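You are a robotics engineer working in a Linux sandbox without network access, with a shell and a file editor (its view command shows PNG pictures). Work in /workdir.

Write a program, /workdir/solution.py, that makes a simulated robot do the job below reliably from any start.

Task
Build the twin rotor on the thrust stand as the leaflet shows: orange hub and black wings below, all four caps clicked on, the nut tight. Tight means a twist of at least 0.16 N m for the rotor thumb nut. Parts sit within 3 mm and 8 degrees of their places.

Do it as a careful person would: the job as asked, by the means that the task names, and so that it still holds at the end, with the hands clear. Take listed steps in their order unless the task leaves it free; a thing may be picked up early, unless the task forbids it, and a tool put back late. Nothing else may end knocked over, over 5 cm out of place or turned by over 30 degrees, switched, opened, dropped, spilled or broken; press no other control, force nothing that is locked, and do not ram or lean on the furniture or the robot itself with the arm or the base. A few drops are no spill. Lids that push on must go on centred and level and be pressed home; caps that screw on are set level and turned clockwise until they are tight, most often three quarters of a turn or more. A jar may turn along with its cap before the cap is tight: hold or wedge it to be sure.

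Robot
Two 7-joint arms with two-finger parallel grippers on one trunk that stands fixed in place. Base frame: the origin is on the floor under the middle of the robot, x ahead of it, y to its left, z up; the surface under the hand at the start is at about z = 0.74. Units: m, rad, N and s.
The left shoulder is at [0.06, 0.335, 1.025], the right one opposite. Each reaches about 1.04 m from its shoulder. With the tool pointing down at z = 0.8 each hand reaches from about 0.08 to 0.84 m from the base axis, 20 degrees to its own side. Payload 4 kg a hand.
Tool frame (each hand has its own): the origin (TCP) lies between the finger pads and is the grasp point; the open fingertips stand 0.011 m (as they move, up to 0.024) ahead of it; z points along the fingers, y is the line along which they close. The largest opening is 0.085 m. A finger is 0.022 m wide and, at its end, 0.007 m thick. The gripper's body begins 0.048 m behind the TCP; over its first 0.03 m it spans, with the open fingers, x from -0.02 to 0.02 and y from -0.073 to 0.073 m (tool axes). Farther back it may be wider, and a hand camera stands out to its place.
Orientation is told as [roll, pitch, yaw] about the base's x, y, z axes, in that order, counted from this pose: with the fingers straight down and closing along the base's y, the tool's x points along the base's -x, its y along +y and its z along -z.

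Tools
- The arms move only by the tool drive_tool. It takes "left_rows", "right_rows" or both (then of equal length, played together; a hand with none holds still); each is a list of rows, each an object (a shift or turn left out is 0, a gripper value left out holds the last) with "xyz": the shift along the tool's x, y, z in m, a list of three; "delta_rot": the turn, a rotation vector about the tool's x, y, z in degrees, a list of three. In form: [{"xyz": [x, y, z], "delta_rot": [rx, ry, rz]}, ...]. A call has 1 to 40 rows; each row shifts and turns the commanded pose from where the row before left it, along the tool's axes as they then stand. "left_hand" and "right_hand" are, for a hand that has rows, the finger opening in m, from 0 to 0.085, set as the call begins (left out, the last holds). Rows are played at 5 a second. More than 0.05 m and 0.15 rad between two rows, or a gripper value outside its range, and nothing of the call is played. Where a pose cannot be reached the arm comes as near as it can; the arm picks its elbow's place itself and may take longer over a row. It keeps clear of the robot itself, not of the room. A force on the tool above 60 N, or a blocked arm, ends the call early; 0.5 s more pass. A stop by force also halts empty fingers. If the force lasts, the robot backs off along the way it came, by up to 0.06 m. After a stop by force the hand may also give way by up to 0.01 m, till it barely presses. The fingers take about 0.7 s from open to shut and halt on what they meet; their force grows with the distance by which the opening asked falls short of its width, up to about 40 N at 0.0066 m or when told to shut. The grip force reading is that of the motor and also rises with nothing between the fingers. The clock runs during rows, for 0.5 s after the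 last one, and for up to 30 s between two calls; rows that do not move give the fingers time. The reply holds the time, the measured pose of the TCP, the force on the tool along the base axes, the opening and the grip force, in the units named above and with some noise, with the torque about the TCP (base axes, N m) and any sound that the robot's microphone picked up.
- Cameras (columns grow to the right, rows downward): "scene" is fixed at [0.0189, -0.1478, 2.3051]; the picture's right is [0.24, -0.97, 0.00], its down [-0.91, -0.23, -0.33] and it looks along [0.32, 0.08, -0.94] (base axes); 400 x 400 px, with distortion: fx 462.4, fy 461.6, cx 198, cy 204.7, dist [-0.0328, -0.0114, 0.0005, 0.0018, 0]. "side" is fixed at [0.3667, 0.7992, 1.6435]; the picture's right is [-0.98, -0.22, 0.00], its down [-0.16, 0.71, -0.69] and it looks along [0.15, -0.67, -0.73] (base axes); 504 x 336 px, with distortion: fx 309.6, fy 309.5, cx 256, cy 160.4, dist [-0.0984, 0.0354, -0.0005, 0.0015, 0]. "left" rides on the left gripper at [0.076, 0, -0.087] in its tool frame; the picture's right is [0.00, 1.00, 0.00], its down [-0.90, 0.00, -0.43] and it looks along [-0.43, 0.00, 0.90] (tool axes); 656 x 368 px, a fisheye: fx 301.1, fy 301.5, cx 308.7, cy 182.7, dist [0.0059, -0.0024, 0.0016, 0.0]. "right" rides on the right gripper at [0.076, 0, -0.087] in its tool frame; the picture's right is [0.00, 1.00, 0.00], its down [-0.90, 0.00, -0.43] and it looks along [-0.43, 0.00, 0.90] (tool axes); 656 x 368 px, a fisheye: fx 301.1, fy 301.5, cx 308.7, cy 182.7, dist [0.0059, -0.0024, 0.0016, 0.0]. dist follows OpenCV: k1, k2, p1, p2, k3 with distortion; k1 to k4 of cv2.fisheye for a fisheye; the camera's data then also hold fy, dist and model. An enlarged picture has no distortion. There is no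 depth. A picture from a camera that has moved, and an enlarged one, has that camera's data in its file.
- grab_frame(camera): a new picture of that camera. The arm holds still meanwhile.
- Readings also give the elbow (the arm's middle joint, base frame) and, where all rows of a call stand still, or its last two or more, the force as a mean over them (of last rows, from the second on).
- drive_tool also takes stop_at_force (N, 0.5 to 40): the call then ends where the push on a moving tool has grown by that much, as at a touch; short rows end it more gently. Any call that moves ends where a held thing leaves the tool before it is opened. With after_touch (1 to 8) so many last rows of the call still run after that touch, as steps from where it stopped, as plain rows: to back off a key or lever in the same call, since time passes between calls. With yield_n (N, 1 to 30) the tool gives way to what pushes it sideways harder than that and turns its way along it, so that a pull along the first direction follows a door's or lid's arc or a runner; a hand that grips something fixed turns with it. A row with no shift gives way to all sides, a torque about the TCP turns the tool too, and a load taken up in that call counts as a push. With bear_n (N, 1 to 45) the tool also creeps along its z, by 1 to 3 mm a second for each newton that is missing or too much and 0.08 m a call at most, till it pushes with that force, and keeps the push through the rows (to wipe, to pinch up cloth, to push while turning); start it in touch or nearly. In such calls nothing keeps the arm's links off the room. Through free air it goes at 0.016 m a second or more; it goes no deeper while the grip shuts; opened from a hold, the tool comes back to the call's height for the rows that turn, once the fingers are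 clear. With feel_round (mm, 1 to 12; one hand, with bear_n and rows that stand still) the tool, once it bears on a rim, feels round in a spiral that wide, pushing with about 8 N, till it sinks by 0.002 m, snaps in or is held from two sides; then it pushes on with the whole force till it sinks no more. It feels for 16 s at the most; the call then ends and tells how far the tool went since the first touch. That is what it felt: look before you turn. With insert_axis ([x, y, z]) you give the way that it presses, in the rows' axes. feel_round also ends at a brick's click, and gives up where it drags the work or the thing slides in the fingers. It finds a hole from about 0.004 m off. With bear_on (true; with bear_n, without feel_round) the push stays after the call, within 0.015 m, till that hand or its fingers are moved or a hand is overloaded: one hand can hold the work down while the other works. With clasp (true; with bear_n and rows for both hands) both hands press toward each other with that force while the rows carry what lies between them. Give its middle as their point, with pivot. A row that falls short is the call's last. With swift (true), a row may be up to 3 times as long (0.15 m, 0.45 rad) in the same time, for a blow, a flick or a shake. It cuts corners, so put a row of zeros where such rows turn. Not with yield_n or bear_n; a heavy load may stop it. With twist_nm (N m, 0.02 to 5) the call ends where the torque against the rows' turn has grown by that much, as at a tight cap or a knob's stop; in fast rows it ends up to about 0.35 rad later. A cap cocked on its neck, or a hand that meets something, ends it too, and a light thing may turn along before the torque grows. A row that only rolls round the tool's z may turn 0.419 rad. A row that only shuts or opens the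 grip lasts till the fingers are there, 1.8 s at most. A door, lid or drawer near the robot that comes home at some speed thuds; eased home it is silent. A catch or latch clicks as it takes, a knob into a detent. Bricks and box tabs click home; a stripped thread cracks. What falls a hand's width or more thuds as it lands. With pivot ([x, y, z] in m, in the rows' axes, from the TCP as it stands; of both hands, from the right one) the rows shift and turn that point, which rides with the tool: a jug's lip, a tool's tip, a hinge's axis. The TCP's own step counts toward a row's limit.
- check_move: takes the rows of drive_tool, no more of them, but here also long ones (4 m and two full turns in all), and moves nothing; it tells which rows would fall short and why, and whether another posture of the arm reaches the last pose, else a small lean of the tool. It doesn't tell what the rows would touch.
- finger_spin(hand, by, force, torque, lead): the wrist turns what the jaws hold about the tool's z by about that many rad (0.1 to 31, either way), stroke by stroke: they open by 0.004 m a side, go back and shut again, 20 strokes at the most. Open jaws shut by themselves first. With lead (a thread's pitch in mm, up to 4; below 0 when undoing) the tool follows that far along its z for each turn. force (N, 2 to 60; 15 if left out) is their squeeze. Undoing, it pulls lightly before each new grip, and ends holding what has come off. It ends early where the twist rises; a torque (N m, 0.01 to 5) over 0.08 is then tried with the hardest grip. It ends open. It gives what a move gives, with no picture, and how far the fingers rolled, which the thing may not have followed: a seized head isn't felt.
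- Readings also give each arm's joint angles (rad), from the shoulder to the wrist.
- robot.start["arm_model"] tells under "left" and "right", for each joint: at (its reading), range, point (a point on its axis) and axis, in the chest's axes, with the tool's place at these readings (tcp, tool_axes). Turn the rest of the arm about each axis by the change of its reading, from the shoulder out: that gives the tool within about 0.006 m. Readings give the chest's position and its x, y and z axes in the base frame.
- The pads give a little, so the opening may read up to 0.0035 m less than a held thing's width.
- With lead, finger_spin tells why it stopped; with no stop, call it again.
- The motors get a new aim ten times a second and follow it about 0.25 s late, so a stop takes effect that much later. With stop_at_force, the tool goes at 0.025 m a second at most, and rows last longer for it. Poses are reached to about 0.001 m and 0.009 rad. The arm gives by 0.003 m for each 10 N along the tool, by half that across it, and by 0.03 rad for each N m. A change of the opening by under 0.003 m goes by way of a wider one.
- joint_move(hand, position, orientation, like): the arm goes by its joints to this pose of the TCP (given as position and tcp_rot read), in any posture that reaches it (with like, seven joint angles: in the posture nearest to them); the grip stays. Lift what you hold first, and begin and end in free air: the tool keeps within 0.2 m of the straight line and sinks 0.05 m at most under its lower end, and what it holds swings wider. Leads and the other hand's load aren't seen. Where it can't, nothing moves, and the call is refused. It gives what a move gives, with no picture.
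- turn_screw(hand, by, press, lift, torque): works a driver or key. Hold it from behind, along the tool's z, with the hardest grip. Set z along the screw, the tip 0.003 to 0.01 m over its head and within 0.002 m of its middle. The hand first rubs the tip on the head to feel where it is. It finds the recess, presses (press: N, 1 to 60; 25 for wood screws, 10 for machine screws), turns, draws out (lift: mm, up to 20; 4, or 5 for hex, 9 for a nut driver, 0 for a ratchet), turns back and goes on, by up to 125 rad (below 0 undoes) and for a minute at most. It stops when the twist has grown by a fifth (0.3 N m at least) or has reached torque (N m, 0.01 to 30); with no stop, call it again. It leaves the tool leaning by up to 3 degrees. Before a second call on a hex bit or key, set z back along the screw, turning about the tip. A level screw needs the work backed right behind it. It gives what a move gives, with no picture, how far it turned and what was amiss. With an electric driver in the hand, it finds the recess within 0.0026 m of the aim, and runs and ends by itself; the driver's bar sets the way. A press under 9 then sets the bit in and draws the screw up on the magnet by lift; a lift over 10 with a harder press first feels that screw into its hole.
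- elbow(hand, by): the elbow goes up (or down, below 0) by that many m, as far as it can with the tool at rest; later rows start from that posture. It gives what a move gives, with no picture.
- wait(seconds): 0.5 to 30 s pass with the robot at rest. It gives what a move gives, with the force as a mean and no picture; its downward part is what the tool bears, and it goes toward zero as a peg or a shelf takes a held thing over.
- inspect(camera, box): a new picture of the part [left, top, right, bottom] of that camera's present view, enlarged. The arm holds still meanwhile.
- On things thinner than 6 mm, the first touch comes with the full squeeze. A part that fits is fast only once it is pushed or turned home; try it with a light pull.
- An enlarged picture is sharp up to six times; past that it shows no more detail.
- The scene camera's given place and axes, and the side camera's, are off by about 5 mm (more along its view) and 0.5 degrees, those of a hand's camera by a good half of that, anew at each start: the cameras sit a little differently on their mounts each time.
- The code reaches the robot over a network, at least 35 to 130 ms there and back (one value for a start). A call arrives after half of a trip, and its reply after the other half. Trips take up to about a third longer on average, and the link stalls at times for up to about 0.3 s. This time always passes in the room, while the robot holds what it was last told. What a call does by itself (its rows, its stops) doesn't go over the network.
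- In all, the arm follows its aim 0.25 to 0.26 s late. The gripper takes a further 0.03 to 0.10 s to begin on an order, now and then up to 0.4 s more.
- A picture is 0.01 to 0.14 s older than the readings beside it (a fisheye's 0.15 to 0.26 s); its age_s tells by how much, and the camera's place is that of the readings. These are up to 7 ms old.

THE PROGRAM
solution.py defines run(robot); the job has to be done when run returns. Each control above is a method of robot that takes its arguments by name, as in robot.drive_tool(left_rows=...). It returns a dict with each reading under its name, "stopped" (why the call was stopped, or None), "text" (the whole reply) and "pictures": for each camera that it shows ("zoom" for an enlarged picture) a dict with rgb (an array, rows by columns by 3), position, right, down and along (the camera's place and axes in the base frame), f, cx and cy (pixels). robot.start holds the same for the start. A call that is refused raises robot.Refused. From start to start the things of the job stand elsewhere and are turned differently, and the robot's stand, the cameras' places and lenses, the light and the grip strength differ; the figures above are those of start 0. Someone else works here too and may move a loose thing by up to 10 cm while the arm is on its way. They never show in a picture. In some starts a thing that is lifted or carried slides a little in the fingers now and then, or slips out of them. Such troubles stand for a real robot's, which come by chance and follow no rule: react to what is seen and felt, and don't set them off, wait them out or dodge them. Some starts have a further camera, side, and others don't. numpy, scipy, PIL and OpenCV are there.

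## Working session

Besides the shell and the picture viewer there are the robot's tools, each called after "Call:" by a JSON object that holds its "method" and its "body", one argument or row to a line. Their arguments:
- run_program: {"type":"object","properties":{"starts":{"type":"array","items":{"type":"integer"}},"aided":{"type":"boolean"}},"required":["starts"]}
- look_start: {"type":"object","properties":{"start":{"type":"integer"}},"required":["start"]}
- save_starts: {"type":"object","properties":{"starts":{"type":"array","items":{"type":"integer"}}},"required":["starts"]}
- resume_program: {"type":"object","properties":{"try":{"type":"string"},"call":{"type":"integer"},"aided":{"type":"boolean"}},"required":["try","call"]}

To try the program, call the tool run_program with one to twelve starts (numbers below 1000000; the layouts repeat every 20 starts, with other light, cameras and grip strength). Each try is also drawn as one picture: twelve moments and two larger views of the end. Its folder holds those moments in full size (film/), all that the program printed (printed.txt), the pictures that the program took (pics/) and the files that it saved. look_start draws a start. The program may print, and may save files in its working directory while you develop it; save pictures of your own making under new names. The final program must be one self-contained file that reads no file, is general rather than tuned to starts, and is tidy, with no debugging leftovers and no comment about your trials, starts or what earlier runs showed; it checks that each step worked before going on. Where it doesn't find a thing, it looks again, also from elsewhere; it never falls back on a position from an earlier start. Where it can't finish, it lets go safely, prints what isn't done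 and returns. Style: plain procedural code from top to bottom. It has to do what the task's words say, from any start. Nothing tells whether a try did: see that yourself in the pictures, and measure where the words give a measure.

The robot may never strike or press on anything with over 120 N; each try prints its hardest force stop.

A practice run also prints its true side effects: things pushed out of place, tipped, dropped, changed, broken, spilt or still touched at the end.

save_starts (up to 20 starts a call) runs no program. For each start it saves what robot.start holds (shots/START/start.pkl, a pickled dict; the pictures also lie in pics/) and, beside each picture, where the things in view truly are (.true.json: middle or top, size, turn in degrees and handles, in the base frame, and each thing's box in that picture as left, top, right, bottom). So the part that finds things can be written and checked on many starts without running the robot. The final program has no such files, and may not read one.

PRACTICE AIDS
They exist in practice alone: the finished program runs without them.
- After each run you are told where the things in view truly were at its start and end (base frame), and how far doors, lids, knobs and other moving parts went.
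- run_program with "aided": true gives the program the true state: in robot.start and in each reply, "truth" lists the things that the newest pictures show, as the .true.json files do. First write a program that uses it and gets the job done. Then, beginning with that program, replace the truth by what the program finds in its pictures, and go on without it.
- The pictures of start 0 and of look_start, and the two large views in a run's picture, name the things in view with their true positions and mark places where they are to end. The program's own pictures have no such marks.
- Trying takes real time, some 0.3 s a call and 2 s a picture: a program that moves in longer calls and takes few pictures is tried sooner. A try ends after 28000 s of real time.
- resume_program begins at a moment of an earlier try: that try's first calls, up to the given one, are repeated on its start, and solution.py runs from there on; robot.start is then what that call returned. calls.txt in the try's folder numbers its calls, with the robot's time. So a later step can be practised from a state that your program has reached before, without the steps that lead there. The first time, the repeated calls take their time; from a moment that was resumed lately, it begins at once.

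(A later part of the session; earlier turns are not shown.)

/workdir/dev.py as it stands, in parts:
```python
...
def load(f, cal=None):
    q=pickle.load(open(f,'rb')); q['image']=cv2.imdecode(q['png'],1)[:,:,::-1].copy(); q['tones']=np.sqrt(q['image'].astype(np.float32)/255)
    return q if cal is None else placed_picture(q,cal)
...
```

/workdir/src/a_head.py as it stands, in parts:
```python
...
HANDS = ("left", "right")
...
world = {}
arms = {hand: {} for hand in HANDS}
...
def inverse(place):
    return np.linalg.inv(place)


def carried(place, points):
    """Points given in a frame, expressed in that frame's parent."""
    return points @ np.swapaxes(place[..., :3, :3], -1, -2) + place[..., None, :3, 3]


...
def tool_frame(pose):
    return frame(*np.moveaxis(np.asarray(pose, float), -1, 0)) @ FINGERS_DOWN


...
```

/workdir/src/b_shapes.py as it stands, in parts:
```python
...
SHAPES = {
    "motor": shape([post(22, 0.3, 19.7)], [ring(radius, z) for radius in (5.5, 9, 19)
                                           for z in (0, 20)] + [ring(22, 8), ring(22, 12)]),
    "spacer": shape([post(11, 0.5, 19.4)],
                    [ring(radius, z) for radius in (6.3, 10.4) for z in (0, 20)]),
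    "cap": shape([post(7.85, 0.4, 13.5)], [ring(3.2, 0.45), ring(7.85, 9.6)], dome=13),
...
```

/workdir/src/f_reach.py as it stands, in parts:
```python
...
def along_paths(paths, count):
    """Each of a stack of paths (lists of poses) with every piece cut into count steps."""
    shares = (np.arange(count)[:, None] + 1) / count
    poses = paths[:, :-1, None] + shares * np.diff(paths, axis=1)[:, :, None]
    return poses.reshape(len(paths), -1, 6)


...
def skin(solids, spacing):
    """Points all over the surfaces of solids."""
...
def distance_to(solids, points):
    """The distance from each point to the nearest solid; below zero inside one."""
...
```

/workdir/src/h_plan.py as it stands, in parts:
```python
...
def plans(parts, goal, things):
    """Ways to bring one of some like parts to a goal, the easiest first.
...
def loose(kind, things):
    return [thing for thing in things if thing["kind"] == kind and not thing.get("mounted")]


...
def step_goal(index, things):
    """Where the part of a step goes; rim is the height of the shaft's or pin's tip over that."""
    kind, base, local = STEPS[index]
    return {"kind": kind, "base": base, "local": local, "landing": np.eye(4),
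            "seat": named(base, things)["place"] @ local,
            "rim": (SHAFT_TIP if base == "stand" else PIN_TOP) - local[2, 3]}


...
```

Call:
{"method": "run_program", "body": {
  "starts": [65,69,52,54,41,44,47,50]
}}

```text
start 65: the program ran to its end; ended at 1447 s after 515 calls; force stops 0; side effects: none; picture: runs/034_start65/film.png
truly, at the start (base frame, m): ring motor middle [0.556, -0.087, 0.75], turned 90.0 degrees; orange rotor hub middle [0.495, 0.395, 0.757], turned -1.0 degrees; black rotor wing middle [0.7, 0.028, 0.744], turned -90.0 degrees; black rotor wing middle [0.635, 0.437, 0.744], turned 42.0 degrees; spacer sleeve middle [0.625, -0.101, 0.75], turned 26.0 degrees; ring motor middle [0.401, 0.039, 0.75], turned 76.0 degrees; blue rotor hub middle [0.771, -0.087, 0.757], turned 81.0 degrees; white rotor wing middle [0.547, -0.276, 0.747], turned 152.0 degrees; white rotor wing middle [0.628, -0.448, 0.744], turned -141.0 degrees; solar panel middle [0.805, 0.035, 0.748], turned 73.0 degrees; pin cap middle [0.402, 0.197, 0.747], turned 24.0 degrees; pin cap middle [0.601, 0.143, 0.747], turned 123.0 degrees; pin cap middle [0.421, -0.25, 0.747], turned 115.0 degrees; pin cap middle [0.476, -0.409, 0.747], turned -163.0 degrees; rotor thumb nut middle [0.485, 0.066, 0.748], turned -40.0 degrees
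truly, at the end (base frame, m): ring motor middle [0.605, 0.02, 0.79], turned 91.0 degrees; orange rotor hub middle [0.605, 0.02, 0.817], turned 91.0 degrees; black rotor wing middle [0.606, -0.081, 0.811], turned -89.0 degrees; black rotor wing middle [0.606, 0.121, 0.811], turned 89.0 degrees; spacer sleeve middle [0.605, 0.02, 0.844], turned 26.0 degrees; ring motor middle [0.605, 0.02, 0.864], turned 66.0 degrees; blue rotor hub middle [0.605, 0.02, 0.891], turned 0.0 degrees; white rotor wing middle [0.705, 0.018, 0.885], turned -2.0 degrees; white rotor wing middle [0.504, 0.02, 0.885], turned -180.0 degrees; solar panel middle [0.605, 0.02, 0.916], turned 0.0 degrees; pin cap middle [0.605, -0.01, 0.825], turned 38.0 degrees; pin cap middle [0.604, 0.05, 0.825], turned 125.0 degrees; pin cap middle [0.575, 0.02, 0.899], turned 139.0 degrees; pin cap middle [0.635, 0.02, 0.899], turned -163.0 degrees; rotor thumb nut middle [0.605, 0.02, 0.933], turned -31.0 degrees
cap: the fingers didn't get it
steps 15 sim 1447 s, real 2152 s, 119 pictures

start 69: the program ran to its end; ended at 1562 s after 561 calls; force stops 0; side effects: none; picture: runs/034_start69/film.png
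truly, at the start (base frame, m): ring motor middle [0.47, 0.269, 0.75], turned -113.0 degrees; orange rotor hub middle [0.428, 0.439, 0.757], turned -122.0 degrees; black rotor wing middle [0.56, 0.333, 0.751], turned 111.0 degrees; black rotor wing middle [0.579, 0.534, 0.744], turned 119.0 degrees; spacer sleeve middle [0.624, 0.088, 0.75], turned -147.0 degrees; ring motor middle [0.454, -0.245, 0.75], turned 100.0 degrees; blue rotor hub middle [0.543, -0.048, 0.757], turned -133.0 degrees; white rotor wing middle [0.384, 0.052, 0.744], turned 148.0 degrees; white rotor wing middle [0.382, 0.225, 0.744], turned 107.0 degrees; solar panel middle [0.76, 0.088, 0.748], turned 158.0 degrees; pin cap middle [0.345, 0.342, 0.747], turned 175.0 degrees; pin cap middle [0.734, 0.235, 0.747], turned 68.0 degrees; pin cap middle [0.451, -0.083, 0.747], turned -57.0 degrees; pin cap middle [0.491, -0.116, 0.747], turned 171.0 degrees; rotor thumb nut middle [0.706, -0.105, 0.748], turned -72.0 degrees; wing rest middle [0.585, -0.205, 0.745], turned -90.0 degrees
truly, at the end (base frame, m): ring motor middle [0.555, 0.07, 0.79], turned -113.0 degrees; orange rotor hub middle [0.555, 0.07, 0.817], turned -89.0 degrees; black rotor wing middle [0.555, -0.03, 0.811], turned -90.0 degrees; black rotor wing middle [0.553, 0.171, 0.811], turned 90.0 degrees; spacer sleeve middle [0.555, 0.07, 0.844], turned -147.0 degrees; ring motor middle [0.555, 0.07, 0.864], turned 101.0 degrees; blue rotor hub middle [0.555, 0.07, 0.891], turned 1.0 degrees; white rotor wing middle [0.454, 0.069, 0.885], turned -179.0 degrees; white rotor wing middle [0.655, 0.071, 0.885], turned 0.0 degrees; solar panel middle [0.555, 0.07, 0.916], turned 89.0 degrees; pin cap middle [0.585, 0.07, 0.899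], turned -47.0 degrees; pin cap middle [0.525, 0.07, 0.899], turned 73.0 degrees; pin cap middle [0.554, 0.1, 0.825], turned -31.0 degrees; pin cap middle [0.555, 0.04, 0.825], turned -172.0 degrees; rotor thumb nut middle [0.555, 0.07, 0.933], turned -72.0 degrees; wing rest middle [0.595, 0.33, 0.745], turned 111.0 degrees
cap: the fingers didn't get it
steps 15 sim 1562 s, real 2289 s, 146 pictures

start 52: the program ran to its end; ended at 1277 s after 472 calls; force stops 0; side effects: none; picture: runs/034_start52/film.png
truly, at the start (base frame, m): ring motor middle [0.666, 0.03, 0.75], turned 48.0 degrees; orange rotor hub middle [0.464, 0.235, 0.757], turned 41.0 degrees; black rotor wing middle [0.493, 0.377, 0.746], turned 118.0 degrees; black rotor wing middle [0.373, 0.331, 0.744], turned 87.0 degrees; spacer sleeve middle [0.486, 0.124, 0.75], turned 110.0 degrees; ring motor middle [0.518, -0.064, 0.75], turned -82.0 degrees; blue rotor hub middle [0.729, -0.08, 0.757], turned 5.0 degrees; white rotor wing middle [0.581, -0.182, 0.749], turned -64.0 degrees; white rotor wing middle [0.594, -0.413, 0.744], turned -105.0 degrees; solar panel middle [0.417, 0.04, 0.748], turned 175.0 degrees; pin cap middle [0.64, 0.46, 0.747], turned 128.0 degrees; pin cap middle [0.382, 0.2, 0.747], turned -109.0 degrees; pin cap middle [0.746, -0.131, 0.747], turned 125.0 degrees; pin cap middle [0.449, -0.349, 0.747], turned 131.0 degrees; rotor thumb nut middle [0.638, 0.156, 0.748], turned -30.0 degrees; wing rest middle [0.585, 0.345, 0.745], turned 90.0 degrees
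truly, at the end (base frame, m): ring motor middle [0.555, 0.07, 0.79], turned 48.0 degrees; orange rotor hub middle [0.555, 0.07, 0.817], turned 91.0 degrees; black rotor wing middle [0.556, 0.171, 0.811], turned 89.0 degrees; black rotor wing middle [0.556, -0.03, 0.811], turned -89.0 degrees; spacer sleeve middle [0.555, 0.07, 0.844], turned 167.0 degrees; ring motor middle [0.555, 0.07, 0.864], turned -82.0 degrees; blue rotor hub middle [0.555, 0.07, 0.891], turned 0.0 degrees; white rotor wing middle [0.454, 0.068, 0.885], turned -178.0 degrees; white rotor wing middle [0.655, 0.071, 0.885], turned 1.0 degrees; solar panel middle [0.555, 0.07, 0.916], turned -180.0 degrees; pin cap middle [0.554, 0.1, 0.825], turned 53.0 degrees; pin cap middle [0.555, 0.04, 0.825], turned -110.0 degrees; pin cap middle [0.525, 0.07, 0.899], turned 128.0 degrees; pin cap middle [0.585, 0.07, 0.899], turned 131.0 degrees; rotor thumb nut middle [0.555, 0.07, 0.933], turned -30.0 degrees; wing rest middle [0.585, 0.345, 0.745], turned 90.0 degrees
steps 15 sim 1277 s, real 1804 s, 112 pictures

start 54: the program ran to its end; ended at 1254 s after 444 calls; force stops 0; side effects: none; picture: runs/034_start54/film.png
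truly, at the start (base frame, m): ring motor middle [0.305, 0.018, 0.75], turned 85.0 degrees; orange rotor hub middle [0.568, 0.338, 0.757], turned 54.0 degrees; black rotor wing middle [0.422, 0.15, 0.751], turned 112.0 degrees; black rotor wing middle [0.476, 0.183, 0.751], turned 112.0 degrees; spacer sleeve middle [0.43, -0.005, 0.75], turned -55.0 degrees; ring motor middle [0.491, -0.44, 0.75], turned 129.0 degrees; blue rotor hub middle [0.622, -0.168, 0.757], turned 74.0 degrees; white rotor wing middle [0.63, 0.093, 0.744], turned 131.0 degrees; white rotor wing middle [0.347, -0.291, 0.744], turned -55.0 degrees; solar panel middle [0.618, -0.055, 0.748], turned -80.0 degrees; pin cap middle [0.307, 0.401, 0.747], turned -30.0 degrees; pin cap middle [0.399, 0.329, 0.747], turned 71.0 degrees; pin cap middle [0.414, -0.118, 0.747], turned -116.0 degrees; pin cap middle [0.406, -0.169, 0.747], turned -112.0 degrees; rotor thumb nut middle [0.362, -0.061, 0.748], turned 60.0 degrees; wing rest middle [0.453, 0.156, 0.745], turned 112.0 degrees
truly, at the end (base frame, m): ring motor middle [0.505, -0.03, 0.79], turned 100.0 degrees; orange rotor hub middle [0.505, -0.03, 0.817], turned -90.0 degrees; black rotor wing middle [0.505, -0.13, 0.811], turned -90.0 degrees; black rotor wing middle [0.506, 0.071, 0.811], turned 89.0 degrees; spacer sleeve middle [0.505, -0.03, 0.844], turned -102.0 degrees; ring motor middle [0.505, -0.03, 0.864], turned 128.0 degrees; blue rotor hub middle [0.505, -0.03, 0.891], turned -1.0 degrees; white rotor wing middle [0.404, -0.028, 0.885], turned 179.0 degrees; white rotor wing middle [0.605, -0.031, 0.885], turned 0.0 degrees; solar panel middle [0.505, -0.03, 0.916], turned -90.0 degrees; pin cap middle [0.535, -0.03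, 0.899], turned 150.0 degrees; pin cap middle [0.475, -0.03, 0.899], turned -170.0 degrees; pin cap middle [0.505, -0.06, 0.825], turned -167.0 degrees; pin cap middle [0.505, 0.0, 0.825], turned -111.0 degrees; rotor thumb nut middle [0.505, -0.03, 0.933], turned 44.0 degrees; wing rest middle [0.535, -0.305, 0.745], turned -90.0 degrees
cap: the fingers didn't get it
steps 15 sim 1254 s, real 1744 s, 104 pictures

start 41: the program ran to its end; ended at 1235 s after 428 calls; force stops 0; side effects: none; picture: runs/034_start41/film.png
truly, at the start (base frame, m): ring motor middle [0.55, -0.002, 0.75], turned 149.0 degrees; orange rotor hub middle [0.29, 0.247, 0.757], turned 37.0 degrees; black rotor wing middle [0.478, 0.475, 0.744], turned -75.0 degrees; black rotor wing middle [0.575, 0.4, 0.744], turned 99.0 degrees; spacer sleeve middle [0.48, 0.168, 0.75], turned 140.0 degrees; ring motor middle [0.371, -0.275, 0.75], turned -89.0 degrees; blue rotor hub middle [0.474, -0.409, 0.757], turned -35.0 degrees; white rotor wing middle [0.656, -0.281, 0.744], turned -53.0 degrees; white rotor wing middle [0.248, -0.207, 0.744], turned -73.0 degrees; solar panel middle [0.649, -0.1, 0.748], turned -61.0 degrees; pin cap middle [0.342, 0.119, 0.747], turned 18.0 degrees; pin cap middle [0.265, 0.352, 0.747], turned -111.0 degrees; pin cap middle [0.461, -0.114, 0.747], turned 0.0 degrees; pin cap middle [0.269, -0.407, 0.747], turned -61.0 degrees; rotor thumb nut middle [0.585, 0.112, 0.748], turned -107.0 degrees; wing rest middle [0.485, -0.255, 0.745], turned -90.0 degrees
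truly, at the end (base frame, m): ring motor middle [0.455, 0.02, 0.79], turned 144.0 degrees; orange rotor hub middle [0.455, 0.02, 0.817], turned 91.0 degrees; black rotor wing middle [0.456, -0.08, 0.811], turned -89.0 degrees; black rotor wing middle [0.455, 0.121, 0.811], turned 90.0 degrees; spacer sleeve middle [0.455, 0.02, 0.844], turned 140.0 degrees; ring motor middle [0.455, 0.02, 0.864], turned -98.0 degrees; blue rotor hub middle [0.455, 0.02, 0.891], turned 1.0 degrees; white rotor wing middle [0.555, 0.02, 0.885], turned 0.0 degrees; white rotor wing middle [0.354, 0.018, 0.885], turned -179.0 degrees; solar panel middle [0.455, 0.02, 0.916], turned -90.0 degrees; pin cap middle [0.455, -0.01, 0.825], turned 16.0 degrees; pin cap middle [0.425, 0.02, 0.899], turned 70.0 degrees; pin cap middle [0.455, 0.05, 0.825], turned 0.0 degrees; pin cap middle [0.485, 0.02, 0.899], turned -47.0 degrees; rotor thumb nut middle [0.455, 0.02, 0.933], turned -107.0 degrees; wing rest middle [0.485, 0.295, 0.745], turned 90.0 degrees
motor: stopped in row 10 (left hand): the held thing left the tool
steps 15 sim 1234 s, real 1849 s, 102 pictures

start 44: the program ran to its end; ended at 1277 s after 468 calls; force stops 0; side effects: none; picture: runs/034_start44/film.png
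truly, at the start (base frame, m): ring motor middle [0.472, -0.055, 0.75], turned -50.0 degrees; orange rotor hub middle [0.441, 0.36, 0.757], turned 4.0 degrees; black rotor wing middle [0.737, -0.048, 0.748], turned -167.0 degrees; black rotor wing middle [0.676, 0.428, 0.744], turned 87.0 degrees; spacer sleeve middle [0.454, 0.169, 0.75], turned -119.0 degrees; ring motor middle [0.609, -0.162, 0.75], turned 152.0 degrees; blue rotor hub middle [0.761, -0.246, 0.757], turned -15.0 degrees; white rotor wing middle [0.494, -0.541, 0.744], turned -49.0 degrees; white rotor wing middle [0.437, -0.193, 0.744], turned 44.0 degrees; solar panel middle [0.573, 0.1, 0.748], turned 31.0 degrees; pin cap middle [0.459, 0.443, 0.747], turned -121.0 degrees; pin cap middle [0.774, 0.3, 0.747], turned 80.0 degrees; pin cap middle [0.476, -0.383, 0.747], turned 9.0 degrees; pin cap middle [0.77, -0.436, 0.747], turned 167.0 degrees; rotor thumb nut middle [0.747, -0.167, 0.748], turned -19.0 degrees
truly, at the end (base frame, m): ring motor middle [0.605, -0.03, 0.864], turned -47.0 degrees; orange rotor hub middle [0.605, -0.03, 0.817], turned 90.0 degrees; black rotor wing middle [0.606, -0.13, 0.811], turned -89.0 degrees; black rotor wing middle [0.603, 0.071, 0.811], turned 91.0 degrees; spacer sleeve middle [0.605, -0.03, 0.844], turned -120.0 degrees; ring motor middle [0.605, -0.03, 0.79], turned 155.0 degrees; blue rotor hub middle [0.605, -0.03, 0.891], turned 0.0 degrees; white rotor wing middle [0.705, -0.03, 0.885], turned -1.0 degrees; white rotor wing middle [0.504, -0.032, 0.885], turned -179.0 degrees; solar panel middle [0.605, -0.03, 0.916], turned 0.0 degrees; pin cap middle [0.605, 0.0, 0.825], turned -149.0 degrees; pin cap middle [0.635, -0.03, 0.899],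 turned 81.0 degrees; pin cap middle [0.605, -0.06, 0.825], turned 11.0 degrees; pin cap middle [0.575, -0.03, 0.899], turned 169.0 degrees; rotor thumb nut middle [0.605, -0.03, 0.933], turned -19.0 degrees
cap: stopped in row 13 (left hand): the held thing left the tool
panel: the fingers didn't get it
steps 15 sim 1277 s, real 1891 s, 118 pictures

start 47: the program ran to its end; ended at 1379 s after 546 calls; force stops 0; side effects: none; picture: runs/034_start47/film.png
truly, at the start (base frame, m): ring motor middle [0.432, 0.179, 0.75], turned -161.0 degrees; orange rotor hub middle [0.601, 0.258, 0.757], turned -171.0 degrees; black rotor wing middle [0.337, 0.458, 0.744], turned 103.0 degrees; black rotor wing middle [0.524, 0.029, 0.745], turned -86.0 degrees; spacer sleeve middle [0.287, 0.161, 0.75], turned -122.0 degrees; ring motor middle [0.31, -0.284, 0.75], turned 82.0 degrees; blue rotor hub middle [0.741, -0.176, 0.757], turned 164.0 degrees; white rotor wing middle [0.3, 0.025, 0.744], turned 43.0 degrees; white rotor wing middle [0.458, -0.318, 0.751], turned -152.0 degrees; solar panel middle [0.654, -0.025, 0.748], turned 66.0 degrees; pin cap middle [0.336, 0.142, 0.747], turned 149.0 degrees; pin cap middle [0.593, 0.145, 0.747], turned -54.0 degrees; pin cap middle [0.36, -0.206, 0.747], turned 79.0 degrees; pin cap middle [0.374, -0.093, 0.747], turned -118.0 degrees; rotor thumb nut middle [0.633, 0.08, 0.748], turned -2.0 degrees; wing rest middle [0.509, -0.268, 0.745], turned -95.0 degrees
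truly, at the end (base frame, m): ring motor middle [0.455, 0.02, 0.79], turned -161.0 degrees; orange rotor hub middle [0.455, 0.02, 0.817], turned -89.0 degrees; black rotor wing middle [0.454, 0.121, 0.811], turned 90.0 degrees; black rotor wing middle [0.457, -0.08, 0.811], turned -89.0 degrees; spacer sleeve middle [0.455, 0.02, 0.844], turned -123.0 degrees; ring motor middle [0.455, 0.02, 0.864], turned 82.0 degrees; blue rotor hub middle [0.455, 0.02, 0.891], turned 180.0 degrees; white rotor wing middle [0.354, 0.02, 0.885], turned 180.0 degrees; white rotor wing middle [0.555, 0.021, 0.883], turned 0.0 degrees; solar panel middle [0.455, 0.02, 0.916], turned -5.0 degrees; pin cap middle [0.456, -0.01, 0.825], turned 133.0 degrees; pin cap middle [0.425, 0.02, 0.899], turned -53.0 degrees; pin cap middle [0.485, 0.02, 0.901], turned 87.0 degrees; pin cap middle [0.454, 0.05, 0.825], turned 168.0 degrees; rotor thumb nut middle [0.455, 0.02, 0.933], turned -1.0 degrees; wing rest middle [0.485, 0.295, 0.745], turned 90.0 degrees
Not checked: a cap on the orange hub is out of reach
Not checked: a cap on the orange hub is out of reach
Not checked: a cap on the blue hub is out of reach
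Not checked: a cap on the blue hub is out of reach
steps 15 sim 1378 s, real 1992 s, 147 pictures

start 50: the program ran to its end; ended at 1085 s after 396 calls; force stops 0; side effects: none; picture: runs/034_start50/film.png
truly, at the start (base frame, m): ring motor middle [0.433, 0.381, 0.75], turned -65.0 degrees; orange rotor hub middle [0.562, 0.183, 0.757], turned 150.0 degrees; black rotor wing middle [0.45, 0.498, 0.744], turned 179.0 degrees; black rotor wing middle [0.411, 0.252, 0.744], turned 106.0 degrees; spacer sleeve middle [0.606, -0.09, 0.75], turned -10.0 degrees; ring motor middle [0.504, -0.069, 0.75], turned -128.0 degrees; blue rotor hub middle [0.739, -0.132, 0.757], turned 44.0 degrees; white rotor wing middle [0.498, -0.426, 0.744], turned -84.0 degrees; white rotor wing middle [0.399, 0.007, 0.744], turned 106.0 degrees; solar panel middle [0.701, -0.035, 0.748], turned -2.0 degrees; pin cap middle [0.705, 0.233, 0.747], turned 120.0 degrees; pin cap middle [0.714, 0.374, 0.747], turned -79.0 degrees; pin cap middle [0.563, -0.388, 0.747], turned -92.0 degrees; pin cap middle [0.68, 0.063, 0.747], turned -162.0 degrees; rotor thumb nut middle [0.389, -0.288, 0.748], turned -43.0 degrees
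truly, at the end (base frame, m): ring motor middle [0.555, 0.07, 0.864], turned -65.0 degrees; orange rotor hub middle [0.555, 0.07, 0.817], turned 89.0 degrees; black rotor wing middle [0.556, -0.031, 0.811], turned -89.0 degrees; black rotor wing middle [0.556, 0.17, 0.811], turned 89.0 degrees; spacer sleeve middle [0.555, 0.07, 0.844], turned -8.0 degrees; ring motor middle [0.555, 0.07, 0.79], turned -128.0 degrees; blue rotor hub middle [0.555, 0.07, 0.891], turned 0.0 degrees; white rotor wing middle [0.655, 0.07, 0.885], turned 0.0 degrees; white rotor wing middle [0.454, 0.072, 0.885], turned 179.0 degrees; solar panel middle [0.555, 0.07, 0.916], turned 0.0 degrees; pin cap middle [0.525, 0.07, 0.899], turned 116.0 degrees; pin cap middle [0.585, 0.07, 0.899], turned -77.0 degrees; pin cap middle [0.554, 0.04, 0.825], turned -79.0 degrees; pin cap middle [0.555, 0.1, 0.825], turned -176.0 degrees; rotor thumb nut middle [0.555, 0.07, 0.933], turned -43.0 degrees; wing rest middle [0.585, 0.345, 0.745], turned 90.0 degrees
steps 15 sim 1085 s, real 1574 s, 96 pictures
```

```bash
cd /workdir && n=$(grep -n "checkpoint 11" runs/034_start47/detail.txt | cut -d: -f1); sed -n "$((n-22)),\$p" runs/034_start47/detail.txt | cut -c1-230; grep -n "pop" runs/034_start47/replies.txt
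```

```text
[580/830 c233 #54]    held [-0.0 0.5 -0.0 | 0.1 0.0 0.1] 0.86 slid [0.1 0.6 -0.2 | 0.2 0.1 0.1] 0.84 shift 0.05
[590/842 c235 #54]    lower to -3.0: [-0.0 0.3 -0.6 | -0.2 -0.0 0.1] [-1.  -1.1  3.9]  
[594/851 c239 #55]    hub [0.2 -0.2 134.0 | -0.0 0.0 179.8] 0.78 89
[594/851 c239 #55]    after [0.1 0.0 -0.6 | -0.0 0.0 -0.0] 0.83
[602/859 c242 #55] checkpoint 9 peak MB 298
[602/863 c244 #55] white wing left tilt -15 grip 6 cost 3.7 from [247.2 -22.5 741.4 | -0.0 2.9 42.5] to blue hub
[612/872 c248 #57]    seen [247.5 -21.5 739.3 | 0.8 1.8 42.6] [0.99 0.99] moved [1.0 0.5 -2.0 | 0.8 -1.1 0.1]
[618/877 c250 #57]    shut 15.7 [-0.2  0.   0.4] 40.6 [-0.8 0.4 -0.4 | -0.2 0.1 0.1]
[629/894 c253 #58]    held [0.1 0.4 0.0 | 0.0 -0.0 -1.1] 0.38 slid [0.2 0.6 1.8 | 0.0 1.0 -1.6] 0.82 shift 0.56
[629/894 c253 #58]    hub [-0.3 -0.2 134.0 | -0.0 0.0 -180.0] 0.77 90
[636/909 c255 #58]    lower to -3.0: [0.1 0.1 0.8 | 0.1 0.2 -0.1] [-0.9  0.1  6.7]  
[640/920 c259 #59]    hub [-0.2 -0.3 134.0 | -0.0 0.0 -179.5] 0.69 54
[640/920 c259 #59]    after [-0.1 0.0 0.9 | -0.0 1.9 0.9] 0.87
[645/924 c261 #59] checkpoint 10 peak MB 298
[645/924 c263 #59] white wing right tilt +15 grip 0 cost 5.2 from [519.4 -284.4 744.5 | -0.0 0.0 -152.0] to blue hub
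[653/936 c267 #61]    seen [519.7 -284.3 745.4 | 0.8 -0.1 -152.2] [0.98 0.98] moved [-0.3 -0.0 0.9 | 0.8 -0.1 -0.2]
[659/941 c269 #61]    shut 16.1 [ 0.6 -0.4 -0.5] 41.1 [-1.8 -0.6 -1.7 | 0.0 -0.2 0.0]
[669/957 c272 #62]    held [0.0 -0.5 -0.0 | -0.0 -0.0 -0.0] 0.87 slid [0.1 -0.5 -0.0 | -0.2 -0.3 -0.0] 0.89 shift 0.05
[669/957 c272 #62]    hub [-0.2 -0.1 134.0 | -0.0 0.0 -179.8] 0.63 37
[676/973 c274 #62]    lower to -3.0: [0.1 0.8 -0.1 | 0.2 -0.1 0.1] [-0.9  1.   5.2]  
[681/984 c278 #63]    hub [-0.1 -0.2 134.0 | -0.0 0.0 -179.2] 0.75 48
[681/984 c278 #63]    after [-0.0 0.0 0.5 | -0.0 1.4 -0.7] 0.96
[686/989 c280 #63] checkpoint 11 peak MB 298
[686/990 c282 #63] cap left tilt -15 grip 5 cost 2.4 from [592.6 144.7 740.0 | -0.0 -0.0 0.0] to blue hub
[690/996 c284 #64]    seen [592.1 144.9 740.0 | 0.0 -0.0 -0.0] [1. 1.] moved [-0.5 0.2 0.0 | 0.0 -0.0 -0.0]
[696/1002 c286 #64]    shut 15.9 [0.5 0.6 0.3] 41.5 [0.4 0.5 -0.4 | -0.1 0.0 -0.0]
[703/1012 c289 #65]    held [-0.0 0.2 -0.0 | 0.0 0.0 -0.0] 0.83 slid [0.3 0.4 -1.5 | 0.1 0.8 0.0] 0.96 shift 0.16
[703/1012 c289 #65]    hub [-0.2 -0.3 134.0 | -0.0 0.0 -179.2] 0.62 58
[709/1024 c291 #65]    lower to -3.0: [-0.1 0.4 0.8 | 0.2 0.1 0.0] [-0.4 -0.3  4.9]  
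[712/1034 c292 #65]    lower to -12.0: [0.3 0.9 -0.5 | 0.2 0.5 0.1] [-4.   1.9 21.1]  heard: snap
[716/1045 c296 #66]    hub [-0.1 -0.1 134.0 | -0.0 0.0 -178.9] 0.67 30
[716/1045 c296 #66]    after [-0.0 -0.1 0.7 | 0.0 0.0 -0.0] 0.91
[720/1049 c298 #66] checkpoint 12 peak MB 298
[720/1050 c300 #66] cap left tilt +0 grip 0 cost 2.8 from [360.0 -205.2 740.0 | 0.0 0.0 0.0] to blue hub
[726/1057 c302 #67]    seen [359.9 -206.0 740.0 | 0.0 -0.0 0.0] [0.97 0.97] moved [-0.0 -0.8 0.0 | 0.0 -0.0 -0.0]
[732/1061 c304 #67]    shut 15.6 [ 0.  -0.1 -0.2] 40.5 [0.4 0.0 0.9 | 0.1 0.1 0.2]
[740/1078 c307 #68]    held [-0.1 -0.2 0.1 | -0.0 0.0 -0.0] 0.95 slid [-0.2 -0.2 0.2 | -0.1 -0.3 -0.0] 0.93 shift 0.17
[740/1078 c307 #68]    hub [-0.0 -0.1 134.0 | -0.0 0.0 -178.9] 0.43 1
[746/1092 c309 #68]    lower to -3.0: [0.2 -0.7 0.8 | -0.1 0.0 -0.0] [-0.8  0.3  5.7]  
[748/1103 c310 #68]    lower to -12.0: [-0.2 -1.2 -0.4 | -0.3 0.0 -0.1] [-5.7  3.8 19.5]  heard: snap
[753/1113 c314 #69]    hub [-0.0 -0.3 134.0 | -0.0 0.0 179.7] 0.60 27
[753/1113 c314 #69]    after [-0.1 -0.1 1.4 | 0.0 0.0 -0.0] 0.91
[758/1118 c316 #69] checkpoint 13 peak MB 298
[802/1177 c344 #81]    rotor orange hub was 2.1 turned by -1.3 [0.11 0.08 0.24 0.78 0.2  0.18]
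[802/1178 c344 #81]    swings [0.6, 0.8]
[802/1179 c344 #81]    rotor blue hub was -0.3 turned by 1.1 [0.17 0.11 0.15 0.76 0.15 0.09]
[802/1179 c344 #81]    swings [0.4, -0.6]
[802/1183 c344 #81] leaflet 0.67 [672. 301.]; rest 0.96 [ 508. -268.]; rest 0.93 [485. 295.]; panel 0.55 [654. -26.]; nut 0.85 [330. 271.]
[802/1187 c346 #81] panel right tilt -15 grip 5 cost 3.4 from [654.1 -25.9 739.6 | 0.0 0.0 66.2] to stand
[812/1192 c348 #82]    seen [654.2 -25.8 739.4 | 0.0 0.0 66.3] [0.82 0.82] moved [0.1 -0.1 -0.2 | 0.0 0.0 0.2]
[819/1197 c350 #82]    shut 24.2 [-0.7 -0.6 -0.1] 40.8 [0.1 -0.7 0.1 | -0.1 0.0 0.0]
[827/1213 c353 #83]    held [0.1 0.5 -0.1 | 0.1 -0.0 0.0] 0.93 slid [0.2 0.5 -0.6 | 0.3 0.3 0.1] 0.94 shift 0.13
[835/1225 c355 #83]    lower to -3.0: [0.3 0.3 -1.0 | 0.1 0.3 0.1] [-0.6 -2.2  3.6]  
[840/1234 c359 #84]    after [0.0 0.0 -1.4 | -0.0 0.0 0.1] 0.84
[844/1239 c361 #84] checkpoint 14 peak MB 299
[890/1297 c390 #96]    rotor orange hub was 0.8 turned by -0.0 [0.14 0.1  0.23 0.81 0.22 0.08]
[890/1297 c390 #96]    swings [0.7, 0.7]
[890/1298 c390 #96]    rotor blue hub was 0.8 turned by 6.0 [0.13 0.08 0.13 0.92 0.11 0.09]
[890/1298 c390 #96]    swings [6.3, 6.7]
[890/1300 c390 #96] leaflet 0.67 [672. 301.]; rest 0.94 [485. 295.]; rest 0.85 [ 508. -268.]; nut 0.82 [330. 271.]
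[939/1358 c417 #108]    rotor orange hub was 0.8 turned by -0.0 [0.43 0.1  0.24 0.87 0.22 0.14]
[939/1359 c417 #108]    swings [0.7, 0.8]
[939/1360 c417 #108]    rotor blue hub was 6.8 turned by 0.0 [0.15 0.04 0.12 0.89 0.1  0.1 ]
[939/1360 c417 #108]    swings [6.4, 6.7]
[939/1362 c417 #108] leaflet 0.67 [672. 301.]; rest 0.97 [ 508. -268.]; rest 0.94 [485. 295.]; nut 0.86 [331. 271.]
[939/1366 c418 #108]    straighten blue hub -6.7 left 0.4 [ 0.61  0.04  0.9   0.   -0.    3.27]
[1006/1449 c453 #120]    rotor orange hub was 0.8 turned by 0.1 [0.39 0.12 0.24 0.87 0.22 0.12]
[1006/1450 c453 #120]    swings [0.8, 0.6]
[1006/1451 c453 #120]    rotor blue hub was 0.1 turned by 2.0 [0.13 0.1  0.12 0.92 0.08 0.06]
[1006/1451 c453 #120]    swings [1.6, -0.3]
[1006/1453 c453 #120] leaflet 0.67 [672. 301.]; rest 0.95 [485. 295.]; rest 0.94 [ 508. -268.]; nut 0.81 [330. 271.]
[1006/1457 c454 #120]    straighten blue hub -1.6 right 0.1 [ 0.3   0.01  0.9   0.   -0.   -3.1 ]
[1072/1550 c489 #132]    rotor orange hub was 0.9 turned by -0.0 [0.38 0.12 0.24 0.87 0.2  0.12]
[1072/1550 c489 #132]    swings [0.7, 0.7]
[1072/1551 c489 #132]    rotor blue hub was 0.5 turned by -0.8 [0.14 0.13 0.11 0.93 0.14 0.06]
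[1072/1551 c489 #132]    swings [-0.4, -1.4]
[1072/1553 c489 #132] leaflet 0.67 [672. 301.]; rest 0.94 [485. 295.]; rest 0.93 [ 508. -268.]; nut 0.85 [330. 271.]
[1072/1558 c490 #132]    straighten blue hub 1.4 right 0.4 [ 0.61  0.02  0.9   0.   -0.   -3.17]
[1136/1642 c524 #144]    rotor orange hub was 0.8 turned by 0.1 [0.46 0.08 0.22 0.87 0.19 0.12]
[1136/1643 c524 #144]    swings [0.8, 0.6]
[1136/1644 c524 #144]    rotor blue hub was 1.0 turned by -1.2 [0.14 0.07 0.12 0.92 0.15 0.1 ]
[1136/1644 c524 #144]    swings [-0.2, 0.3]
[1136/1646 c524 #144] leaflet 0.67 [672. 301.]; rest 0.93 [ 509. -268.]; rest 0.92 [485. 295.]; nut 0.83 [331. 271.]
[1136/1651 c526 #144] nut right tilt +0 grip 0 cost 2.4 from [330.1 271.3 739.9 | -0.1 0.0 -150.1] to stand
[1148/1659 c528 #145]    seen [328.6 270.1 739.8 | -0.1 0.0 -150.1] [0.95 0.95] moved [1.8 0.3 -0.0 | 0.0 0.0 0.0]
[1154/1665 c530 #145]    shut 31.2 [ 0.4  0.1 -0.1] 40.4 [-0.0 -1.8 -1.5 | -0.0 -0.2 0.0]
[1162/1682 c533 #146]    held [-0.0 -0.5 -0.0 | -0.0 -0.0 0.0] 0.90 slid [-0.5 -0.4 -0.6 | -0.0 0.1 0.0] 0.91 shift 0.09
[1167/1688 c535 #146]    lower to -3.0: [-0.6 -0.3 0.2 | -0.1 -0.2 0.2] [-1.9 -2.3  5.1]  
[1229/1778 c536 #146]    spin [455.0 21.3 930.2 | 0.1 0.0 -155.1] [-0.2 -1.2 -0.1] 0.0468 None ['stopped', 'text', 't', 'fingers rolled', 'strokes', 'pictures'] 
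      fingers rolled: 14.486 / strokes: 6
[1289/1869 c537 #146]    spin [454.8 20.6 928.8 | -0.1 -0.5 -155.1] [-0.1 -0.3  0.6] 0.0468 None ['stopped', 'text', 't', 'fingers rolled', 'strokes', 'pictures'] 
      fingers rolled: 12.566 / strokes: 5
[1354/1963 c538 #146]    spin [454.9 19.7 927.7 | -0.3 0.7 11.1] [0.  0.1 0.2] 0.0462 the twist at the wrist rose to the torque asked for ['stopped', 'text', 't', 'fingers rolled', 'strokes', 'pictures'] 
      fingers rolled: 10.542 / strokes: 6 / stopped: the twist at the wrist rose to the torque asked for
[1366/1978 c539 #146]    spin [454.4 19.7 927.9 | -0.2 0.8 10.5] [ 0.7 -0.4  0.4] 0.0473 the twist at the wrist rose to the torque asked for ['stopped', 'text', 't', 'fingers rolled', 'strokes', 'pictures'] 
      fingers rolled: 0.0 / strokes: 2 / stopped: the twist at the wrist rose to the torque asked for
[1370/1984 c542 #147]    after [-0.2 -0.2 1.4 | 0.0 -0.0 -0.0] 0.92
5450:heard: pop
```

```bash
cd /workdir && for s in 65 69 54 44; do echo "== $s"; n=$(grep -n "didn't get it" runs/034_start$s/detail.txt | head -1 | cut -d: -f1); sed -n "$((n-3)),$((n+12))p" runs/034_start$s/detail.txt | grep "seen\|shut\|examined\|tilt" | head -5 | cut -c1-200; done
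```

```text
== 65
[494/671 c179 #40] cap right tilt +25 grip 2 cost 2.9 from [402.0 196.7 740.0 | 0.0 -0.0 0.0] to orange hub
[502/680 c181 #41]    seen [401.5 196.5 740.0 | 0.0 0.0 0.0] [1. 1.] moved [-0.5 -0.3 0.0 | 0.0 0.0 0.0]
[509/687 c183 #41]    shut 0.0 [ 0.2 -0.7  0.1] 29.6 [1.2 1.4 -0.9 | -0.1 0.0 -0.1]
[616/837 c224 #57]    examined cap [412.1 103.2 740.0 | -0.0 0.0 0.0] -> [412.3 103.0 740.3 | -0.1 -0.2 -0.0] lean 0 111 0.93, next 87, 4 pictures
[616/841 c226 #57] cap right tilt -25 grip 6 cost 2.7 from [412.3 103.0 740.3 | -0.1 -0.2 -0.0] to orange hub
== 69
[594/841 c212 #57] cap left tilt +25 grip 2 cost 2.6 from [451.4 -82.7 740.0 | -0.0 -0.0 0.0] to orange hub
[601/849 c214 #58]    seen [451.0 -82.6 740.1 | -0.0 -0.0 -0.0] [0.98 0.98] moved [-0.4 0.1 0.0 | -0.0 -0.0 -0.0]
[608/856 c216 #58]    shut 0.0 [1.  0.3 0.4] 21.6 [-0.2 -0.6 0.5 | 0.0 -0.0 0.0]
[710/990 c257 #74]    examined cap [405.0 -6.4 740.0 | -0.0 -0.0 -0.0] -> [405.6 -6.7 739.8 | -0.4 -1.3 0.0] lean 1 114 0.97, next 82, 4 pictures
[710/997 c259 #74] cap left tilt -25 grip 6 cost 2.7 from [405.6 -6.7 739.8 | -0.4 -1.3 0.0] to orange hub
== 54
[484/662 c186 #43] cap right tilt -25 grip 6 cost 2.7 from [413.1 -117.4 740.0 | -0.0 -0.0 -0.0] to orange hub
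[490/671 c188 #44]    seen [413.7 -117.2 740.0 | -0.0 -0.0 -0.0] [1. 1.] moved [0.7 0.2 0.0 | -0.0 0.0 -0.0]
[496/678 c190 #44]    shut 0.0 [-0.3  0.1  0.6] 20.3 [-0.8 -0.2 -2.1 | 0.2 -0.0 -0.1]
[592/817 c232 #60]    examined cap [381.1 -169.3 740.0 | 0.0 0.0 0.0] -> [381.8 -170.0 740.1 | -1.2 -0.5 0.0] lean 1 118 0.99, next 83, 4 pictures
[592/824 c234 #60] cap right tilt +25 grip 2 cost 2.7 from [381.8 -170.0 740.1 | -1.2 -0.5 0.0] to orange hub
== 44
[891/1376 c385 #95] panel left tilt -15 grip 5 cost 3.2 from [450.6 309.4 738.8 | -0.0 -0.1 0.1] to stand
[904/1381 c387 #96]    seen [450.9 309.5 738.7 | -0.0 -0.1 5.0] [0.93 0.93] moved [0.3 0.1 -0.1 | 0.0 -0.0 5.0]
[910/1386 c389 #96]    shut 0.0 [-0.2  0.9 -0.4] 22.7 [0.1 -0.6 0.6 | -0.2 -0.1 0.0]
[1003/1503 c430 #112]    examined panel [416.9 222.8 739.7 | 0.0 0.0 8.9] -> [416.6 222.4 738.9 | 0.0 -0.2 8.8] lean 0 543 0.80, next 0, 4 pictures
[1003/1507 c432 #112] panel right tilt -15 grip 5 cost 3.1 from [416.6 222.4 738.9 | 0.0 -0.2 8.8] to stand
```

```bash
cd /workdir && sed -n 5330,5475p runs/034_start47/replies.txt | grep -v "chest\|joint\|elbow\|torque" | cut -c1-200 | awk '/^[0-9]+ /{print; next} /^t:|heard|stopped/{print; next} /^right_/{print}' | head -90; grep -n "^53[0-9] \|^54[0-9] " runs/034_start47/replies.txt | cut -c1-160
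```

```text
343 inspect {'camera': 'right', 'box': [98, 0, 518, 366]}
344 drive_tool {'right_rows': 11}
t: 801.5
right_position: [0.4184, -0.549, 1.0807]
right_tcp_rot: [-0.003, -0.002, -2.599]
right_ft_force: [-0.1, 0.1, 0.3]
right_width: 0.0853
right_grip_force: 0.0
345 check_move {'right_rows': 7}
346 check_move {'right_rows': 7}
347 drive_tool {'right_rows': 20, 'right_hand': 0.036000000000000004}
t: 812.5
right_position: [0.6504, -0.0427, 0.8348]
right_tcp_rot: [0.002, 0.262, -1.984]
right_ft_force: [-1.0, 0.7, -0.1]
right_mean force: [0.12, -0.26, -0.71]
right_width: 0.0364
right_grip_force: 0.1
348 inspect {'camera': 'right', 'box': [200, 78, 406, 284]}
349 drive_tool {'right_rows': 19, 'stop_at_force': 7}
t: 817.0
right_position: [0.6522, -0.0288, 0.7703]
right_tcp_rot: [0.002, 0.262, -1.984]
right_ft_force: [-0.3, 0.5, 0.4]
right_width: 0.0364
right_grip_force: 0.2
350 drive_tool {'right_rows': 3, 'right_hand': 0.0}
t: 818.6
right_position: [0.6522, -0.0287, 0.7705]
right_tcp_rot: [0.002, 0.262, -1.984]
right_ft_force: [-0.7, -0.6, -0.1]
right_mean force: [0.2, 0.19, 0.32]
right_width: 0.0242
right_grip_force: 40.8
351 drive_tool {'right_rows': 17}
t: 822.5
right_position: [0.4795, -0.2516, 1.0704]
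right_tcp_rot: [-0.003, 0.002, -1.986]
right_ft_force: [0.0, 0.0, 0.2]
right_width: 0.0242
right_grip_force: 40.7
heard: pop
352 drive_tool {'right_rows': 19}
t: 826.9
right_position: [0.4516, 0.0208, 0.979]
right_tcp_rot: [0.003, 0.262, -3.14]
right_ft_force: [-0.4, -0.7, -0.1]
right_mean force: [0.28, 0.56, -0.86]
right_width: 0.0242
right_grip_force: 40.6
353 inspect {'camera': 'right', 'box': [166, 84, 450, 368]}
8033:530 drive_tool {'right_rows': 3, 'right_hand': 0.0}
8056:531 drive_tool {'right_rows': 23}
8077:532 drive_tool {'right_rows': 11}
8100:533 inspect {'camera': 'right', 'box': [229, 156, 388, 315]}
8102:534 drive_tool {'right_rows': 3}
8125:535 drive_tool {'right_rows': 14, 'stop_at_force': 10}
8146:536 finger_spin {'hand': 'right', 'by': 31, 'force': 15, 'torque': 0.3, 'lead': np.float64(1.25)}
8170:537 finger_spin {'hand': 'right', 'by': 31, 'force': 15, 'torque': 0.3, 'lead': np.float64(1.25)}
8194:538 finger_spin {'hand': 'right', 'by': 31, 'force': 15, 'torque': 0.3, 'lead': np.float64(1.25)}
8219:539 finger_spin {'hand': 'right', 'by': 31, 'force': 15, 'torque': 0.3, 'lead': np.float64(1.25)}
8244:540 drive_tool {'right_rows': 8}
8265:541 drive_tool {'right_rows': 7}
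8288:542 inspect {'camera': 'right', 'box': [187, 72, 434, 319]}
8290:543 drive_tool {'right_rows': 7}
8311:544 drive_tool {'right_rows': 10}
8332:545 drive_tool {'left_rows': 1}
8353:546 drive_tool {'right_rows': 1}
```

```bash
cd /workdir && cat src/b_shapes.py | sed -n 40,166p; cat > q4.py <<'EOF'
from dev import *
W,A,_,_=pickle.load(open(f'runs/034_start47/state13.pkl','rb')); world.update(W)
for h in HANDS: arms[h].update(A[h])
things=world['things']; part=loose('panel',things)[0]
p=[o for o in plans([part],step_goal(13,things),things) if o['hand']=='right' and o['grip']==5][0]
print(p['cost'],p['fetch'].round(3))
wing=[t for t in things if t['kind']=='white wing' and t['place'][0,3]>0.46][0]
for n in (4,16,64):
    tools=tool_frame(along_paths(p['fetch'][None],n))[0]
    pts=carried(tools@inverse(p['hold']),skin(SHAPES['panel']['bulk'],0.008))
    d=[distance_to(SHAPES['white wing']['bulk'],carried(inverse(wing['place']),q)).min() for q in pts]
    print(n,'least clearance of the panel to the wing, mm: %.1f'%(min(d)*1000))
EOF
python q4.py
```

```text
    """Solids show their edges and hide others, marks are further edges, plain solids only hide.

    Bulk is further room that the thing takes up. Above the height dome it is rounded, so that
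    its edges show on the far side only.
    """
    edges = list(marks)
    for solid in solids:
        if solid[0] == "block":
            edges += block_edges(solid)
        else:
            x, y, radius, bottom, top = solid[1] / MM
            edges += [ring(radius, bottom, x, y), ring(radius, top, x, y)]
    bulk = [*solids, *plain, *bulk]
    ends = np.vstack([size if kind == "block" else
                      [[*size[:2] - size[2], size[3]], [*size[:2] + size[2], size[4]]]
                      for kind, size in bulk])
    return {"solids": [*solids, *plain], "bulk": bulk, "dome": dome * MM,
            "corners": np.stack(np.meshgrid(*zip(ends.min(0), ends.max(0))), -1).reshape(-1, 3),
            "posts": [size for kind, size in solids if kind == "post"],
            "points": np.vstack([edge[0] for edge in edges]),
            "tangents": np.vstack([edge[1] for edge in edges])}


PIN_RADIUS, PIN_TOP, HUB_FLOOR, ROOT_HEIGHT = 30 * MM, 28 * MM, 6 * MM, 12 * MM
BLADE = [(36, 9.4, 7, 1.0), (47, 14.5, 7.2, 2.5), (71, 16.7, 7, 2.5), (111, 14.2, 7, 1.5),
         (130, 12.3, 7, 1.25), (146.5, 9.8, 6.5, 0.75), (150.2, 4.5, 7, 0.5)]


def wing_shape(twist):
    """BLADE lists distance from the bore, half width, height and the rise of the leading edge."""
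    left = [(x, half, z + twist * rise) for x, half, z, rise in BLADE]
    right = [(x, -half, z - twist * rise) for x, half, z, rise in BLADE]
    top = ROOT_HEIGHT / MM
    tip_border = line(left[4], (BLADE[4][0], 0, 8.5), right[4])
    return shape([block(-9, 34, -8, 8, 0, top)],
                 [ring(3.25, 0), ring(3.25, top), line(*left, *right[::-1]), tip_border],
                 plain=[block(34, 42, -8, 8, 6, 8), block(42, 128, -11, 11, 6.5, 7.5)],
                 bulk=[block(34, 42, -11, 11, 3, 11), block(42, 150, -16, 16, 4, 10)])


def hub_shape():
    walls = [block(22 * a, 46 * a, 8.7 * b, 11.3 * b, 6, 14) for a in (-1, 1) for b in (-1, 1)]
    pins = [post(3, 6, 27, x) for x in (-30, 30)]
    return shape([post(11, 6, 33.7), block(-46, 46, -11.3, 11.3, 0, 6)] + walls + pins,
                 [ring(5.5, 0), ring(5.5, 34)])


def panel_shape():
    cells = [line((-38, -38, 3), (38, -38, 3), (38, 38, 3), (-38, 38, 3), (-38, -38, 3))]
    return shape([post(12, 3, 15.7), block(-40, 40, -40, 40, 0, 3)], [ring(5.5, 16)] + cells)


def leaflet_shape():
    """A board that leans back from its lower edge; steps stand in for its slope."""
    face = line((0, -212, 0), (0, 212, 0), (148, 212, 264), (148, -212, 264), (0, -212, 0))
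    steps = np.linspace(0, 1, 9)[1:]
    return shape([], [face], [block(148 * k, 160, -212, 212, 0, 264 * k) for k in steps],
                 [block(148 * k - 24, 170, -220, 220, 0, 264 * k + 5) for k in steps])


SHAPES = {
    "motor": shape([post(22, 0.3, 19.7)], [ring(radius, z) for radius in (5.5, 9, 19)
                                           for z in (0, 20)] + [ring(22, 8), ring(22, 12)]),
    "spacer": shape([post(11, 0.5, 19.4)],
                    [ring(radius, z) for radius in (6.3, 10.4) for z in (0, 20)]),
    "cap": shape([post(7.85, 0.4, 13.5)], [ring(3.2, 0.45), ring(7.85, 9.6)], dome=13),
    "nut": shape([post(15.55, 3.8, 16)], [ring(4.7, 0), ring(9, 0), ring(4.7, 16)],
                 [post(9, 0, 3.8)]),
    "panel": panel_shape(),
    "orange hub": hub_shape(),
    "blue hub": hub_shape(),
    "black wing": wing_shape(-1),
    "white wing": wing_shape(1),
    "rest": shape([block(-70, 70, -55, 55, 0, 5)],
                  bulk=[block(57 * end, 63 * end, -55, 55, 0, 10) for end in (-1, 1)]),
    "leaflet": leaflet_shape(),
    "wall": shape([block(395, 500, -900, 900, 0, 900)]),
}

SCREWS = np.array([[x, y, 15.1] for x in (-44, 44) for y in (-64, 64)]) * MM
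FLANGE, SHOULDER, SHAFT_TIP = 40 * MM, 184 * MM, 198.5 * MM
SHAPES["stand"] = shape(
    [block(-55, 55, -75, 75, 0, 12), block(-14, 14, -32, 32, 12, 34), post(20, 34, 40)],
    [ring(radius, 15.1, x, y) for x, y, _ in SCREWS / MM for radius in (2.2, 4.7)],
    [post(5, 40, SHAFT_TIP / MM)])


def tip_reach(opening):
    """How far the fingertips stand ahead of the tool's origin."""
    return np.sqrt(0.05715 ** 2 - (opening / 2 - 0.0051) ** 2) - 0.0325


def finger_solids(opening):
    tip, half = tip_reach(opening) / MM, opening / 2 / MM
    solids = []
    for side in (-1, 1):
        solids += [block(-11, 11, side * half, side * (half + 7), tip - 38, tip),
                   block(-11, 11, side * (half + 7), side * (half + 14), tip - 44, tip - 6),
                   block(-15, 15, side * half, side * (half + 32), tip - 58, tip - 39),
                   block(-20, 20, side * min(half, 9), side * 68, -85, tip - 56)]
    return solids


HAND_SOLIDS = [block(-20, 20, -42, 42, -100, -48), post(38, -350, -98), post(55, -365, -255),
               block(-55, -30, -17, 17, -123, -82), block(62, 99, -15, 15, -118, -82),
               block(35, 65, -8, 8, -128, -100), block(30, 80, -48, 48, -176, -134)]


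def hidden(solids, points, eye, swell):
    """Which points are out of the eye's sight behind the solids, grown all round by swell."""
    rays = eye - points
    rays[np.abs(rays) < 1e-9] = 1e-9
    result = np.zeros(len(points), bool)
    for kind, size in solids:
        if kind == "block":
            cuts = np.stack([size[0] - swell - points, size[1] + swell - points]) / rays
            enter, leave = cuts.min(0).max(1), cuts.max(0).min(1)
        else:
            offset, flat = points[:, :2] - size[:2], rays[:, :2]
            a, b = (flat ** 2).sum(1), (offset * flat).sum(1)
            root = np.sqrt(np.maximum(
                b * b - a * ((offset ** 2).sum(1) - (size[2] + swell) ** 2), 0))
            cuts = (np.array([[size[3] - swell], [size[4] + swell]]) - points[:, 2]) / rays[:, 2]
            enter = np.maximum((-b - root) / a, cuts.min(0))
            leave = np.minimum((-b + root) / a, cuts.max(0))
        result |= np.maximum(enter, 0) < np.minimum(leave, 1)
    return result
3.7640908460183393 [[ 0.48  -0.25   1.07   0.     0.    -1.987]
 [ 0.647 -0.041  1.008 -0.     0.262 -1.987]
 [ 0.647 -0.041  0.835 -0.     0.262 -1.987]
 [ 0.653 -0.029  0.787 -0.     0.262 -1.987]
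 [ 0.653 -0.029  0.771 -0.     0.262 -1.987]]
4 least clearance of the panel to the wing, mm: 0.6
16 least clearance of the panel to the wing, mm: 0.6
64 least clearance of the panel to the wing, mm: -2.1
```

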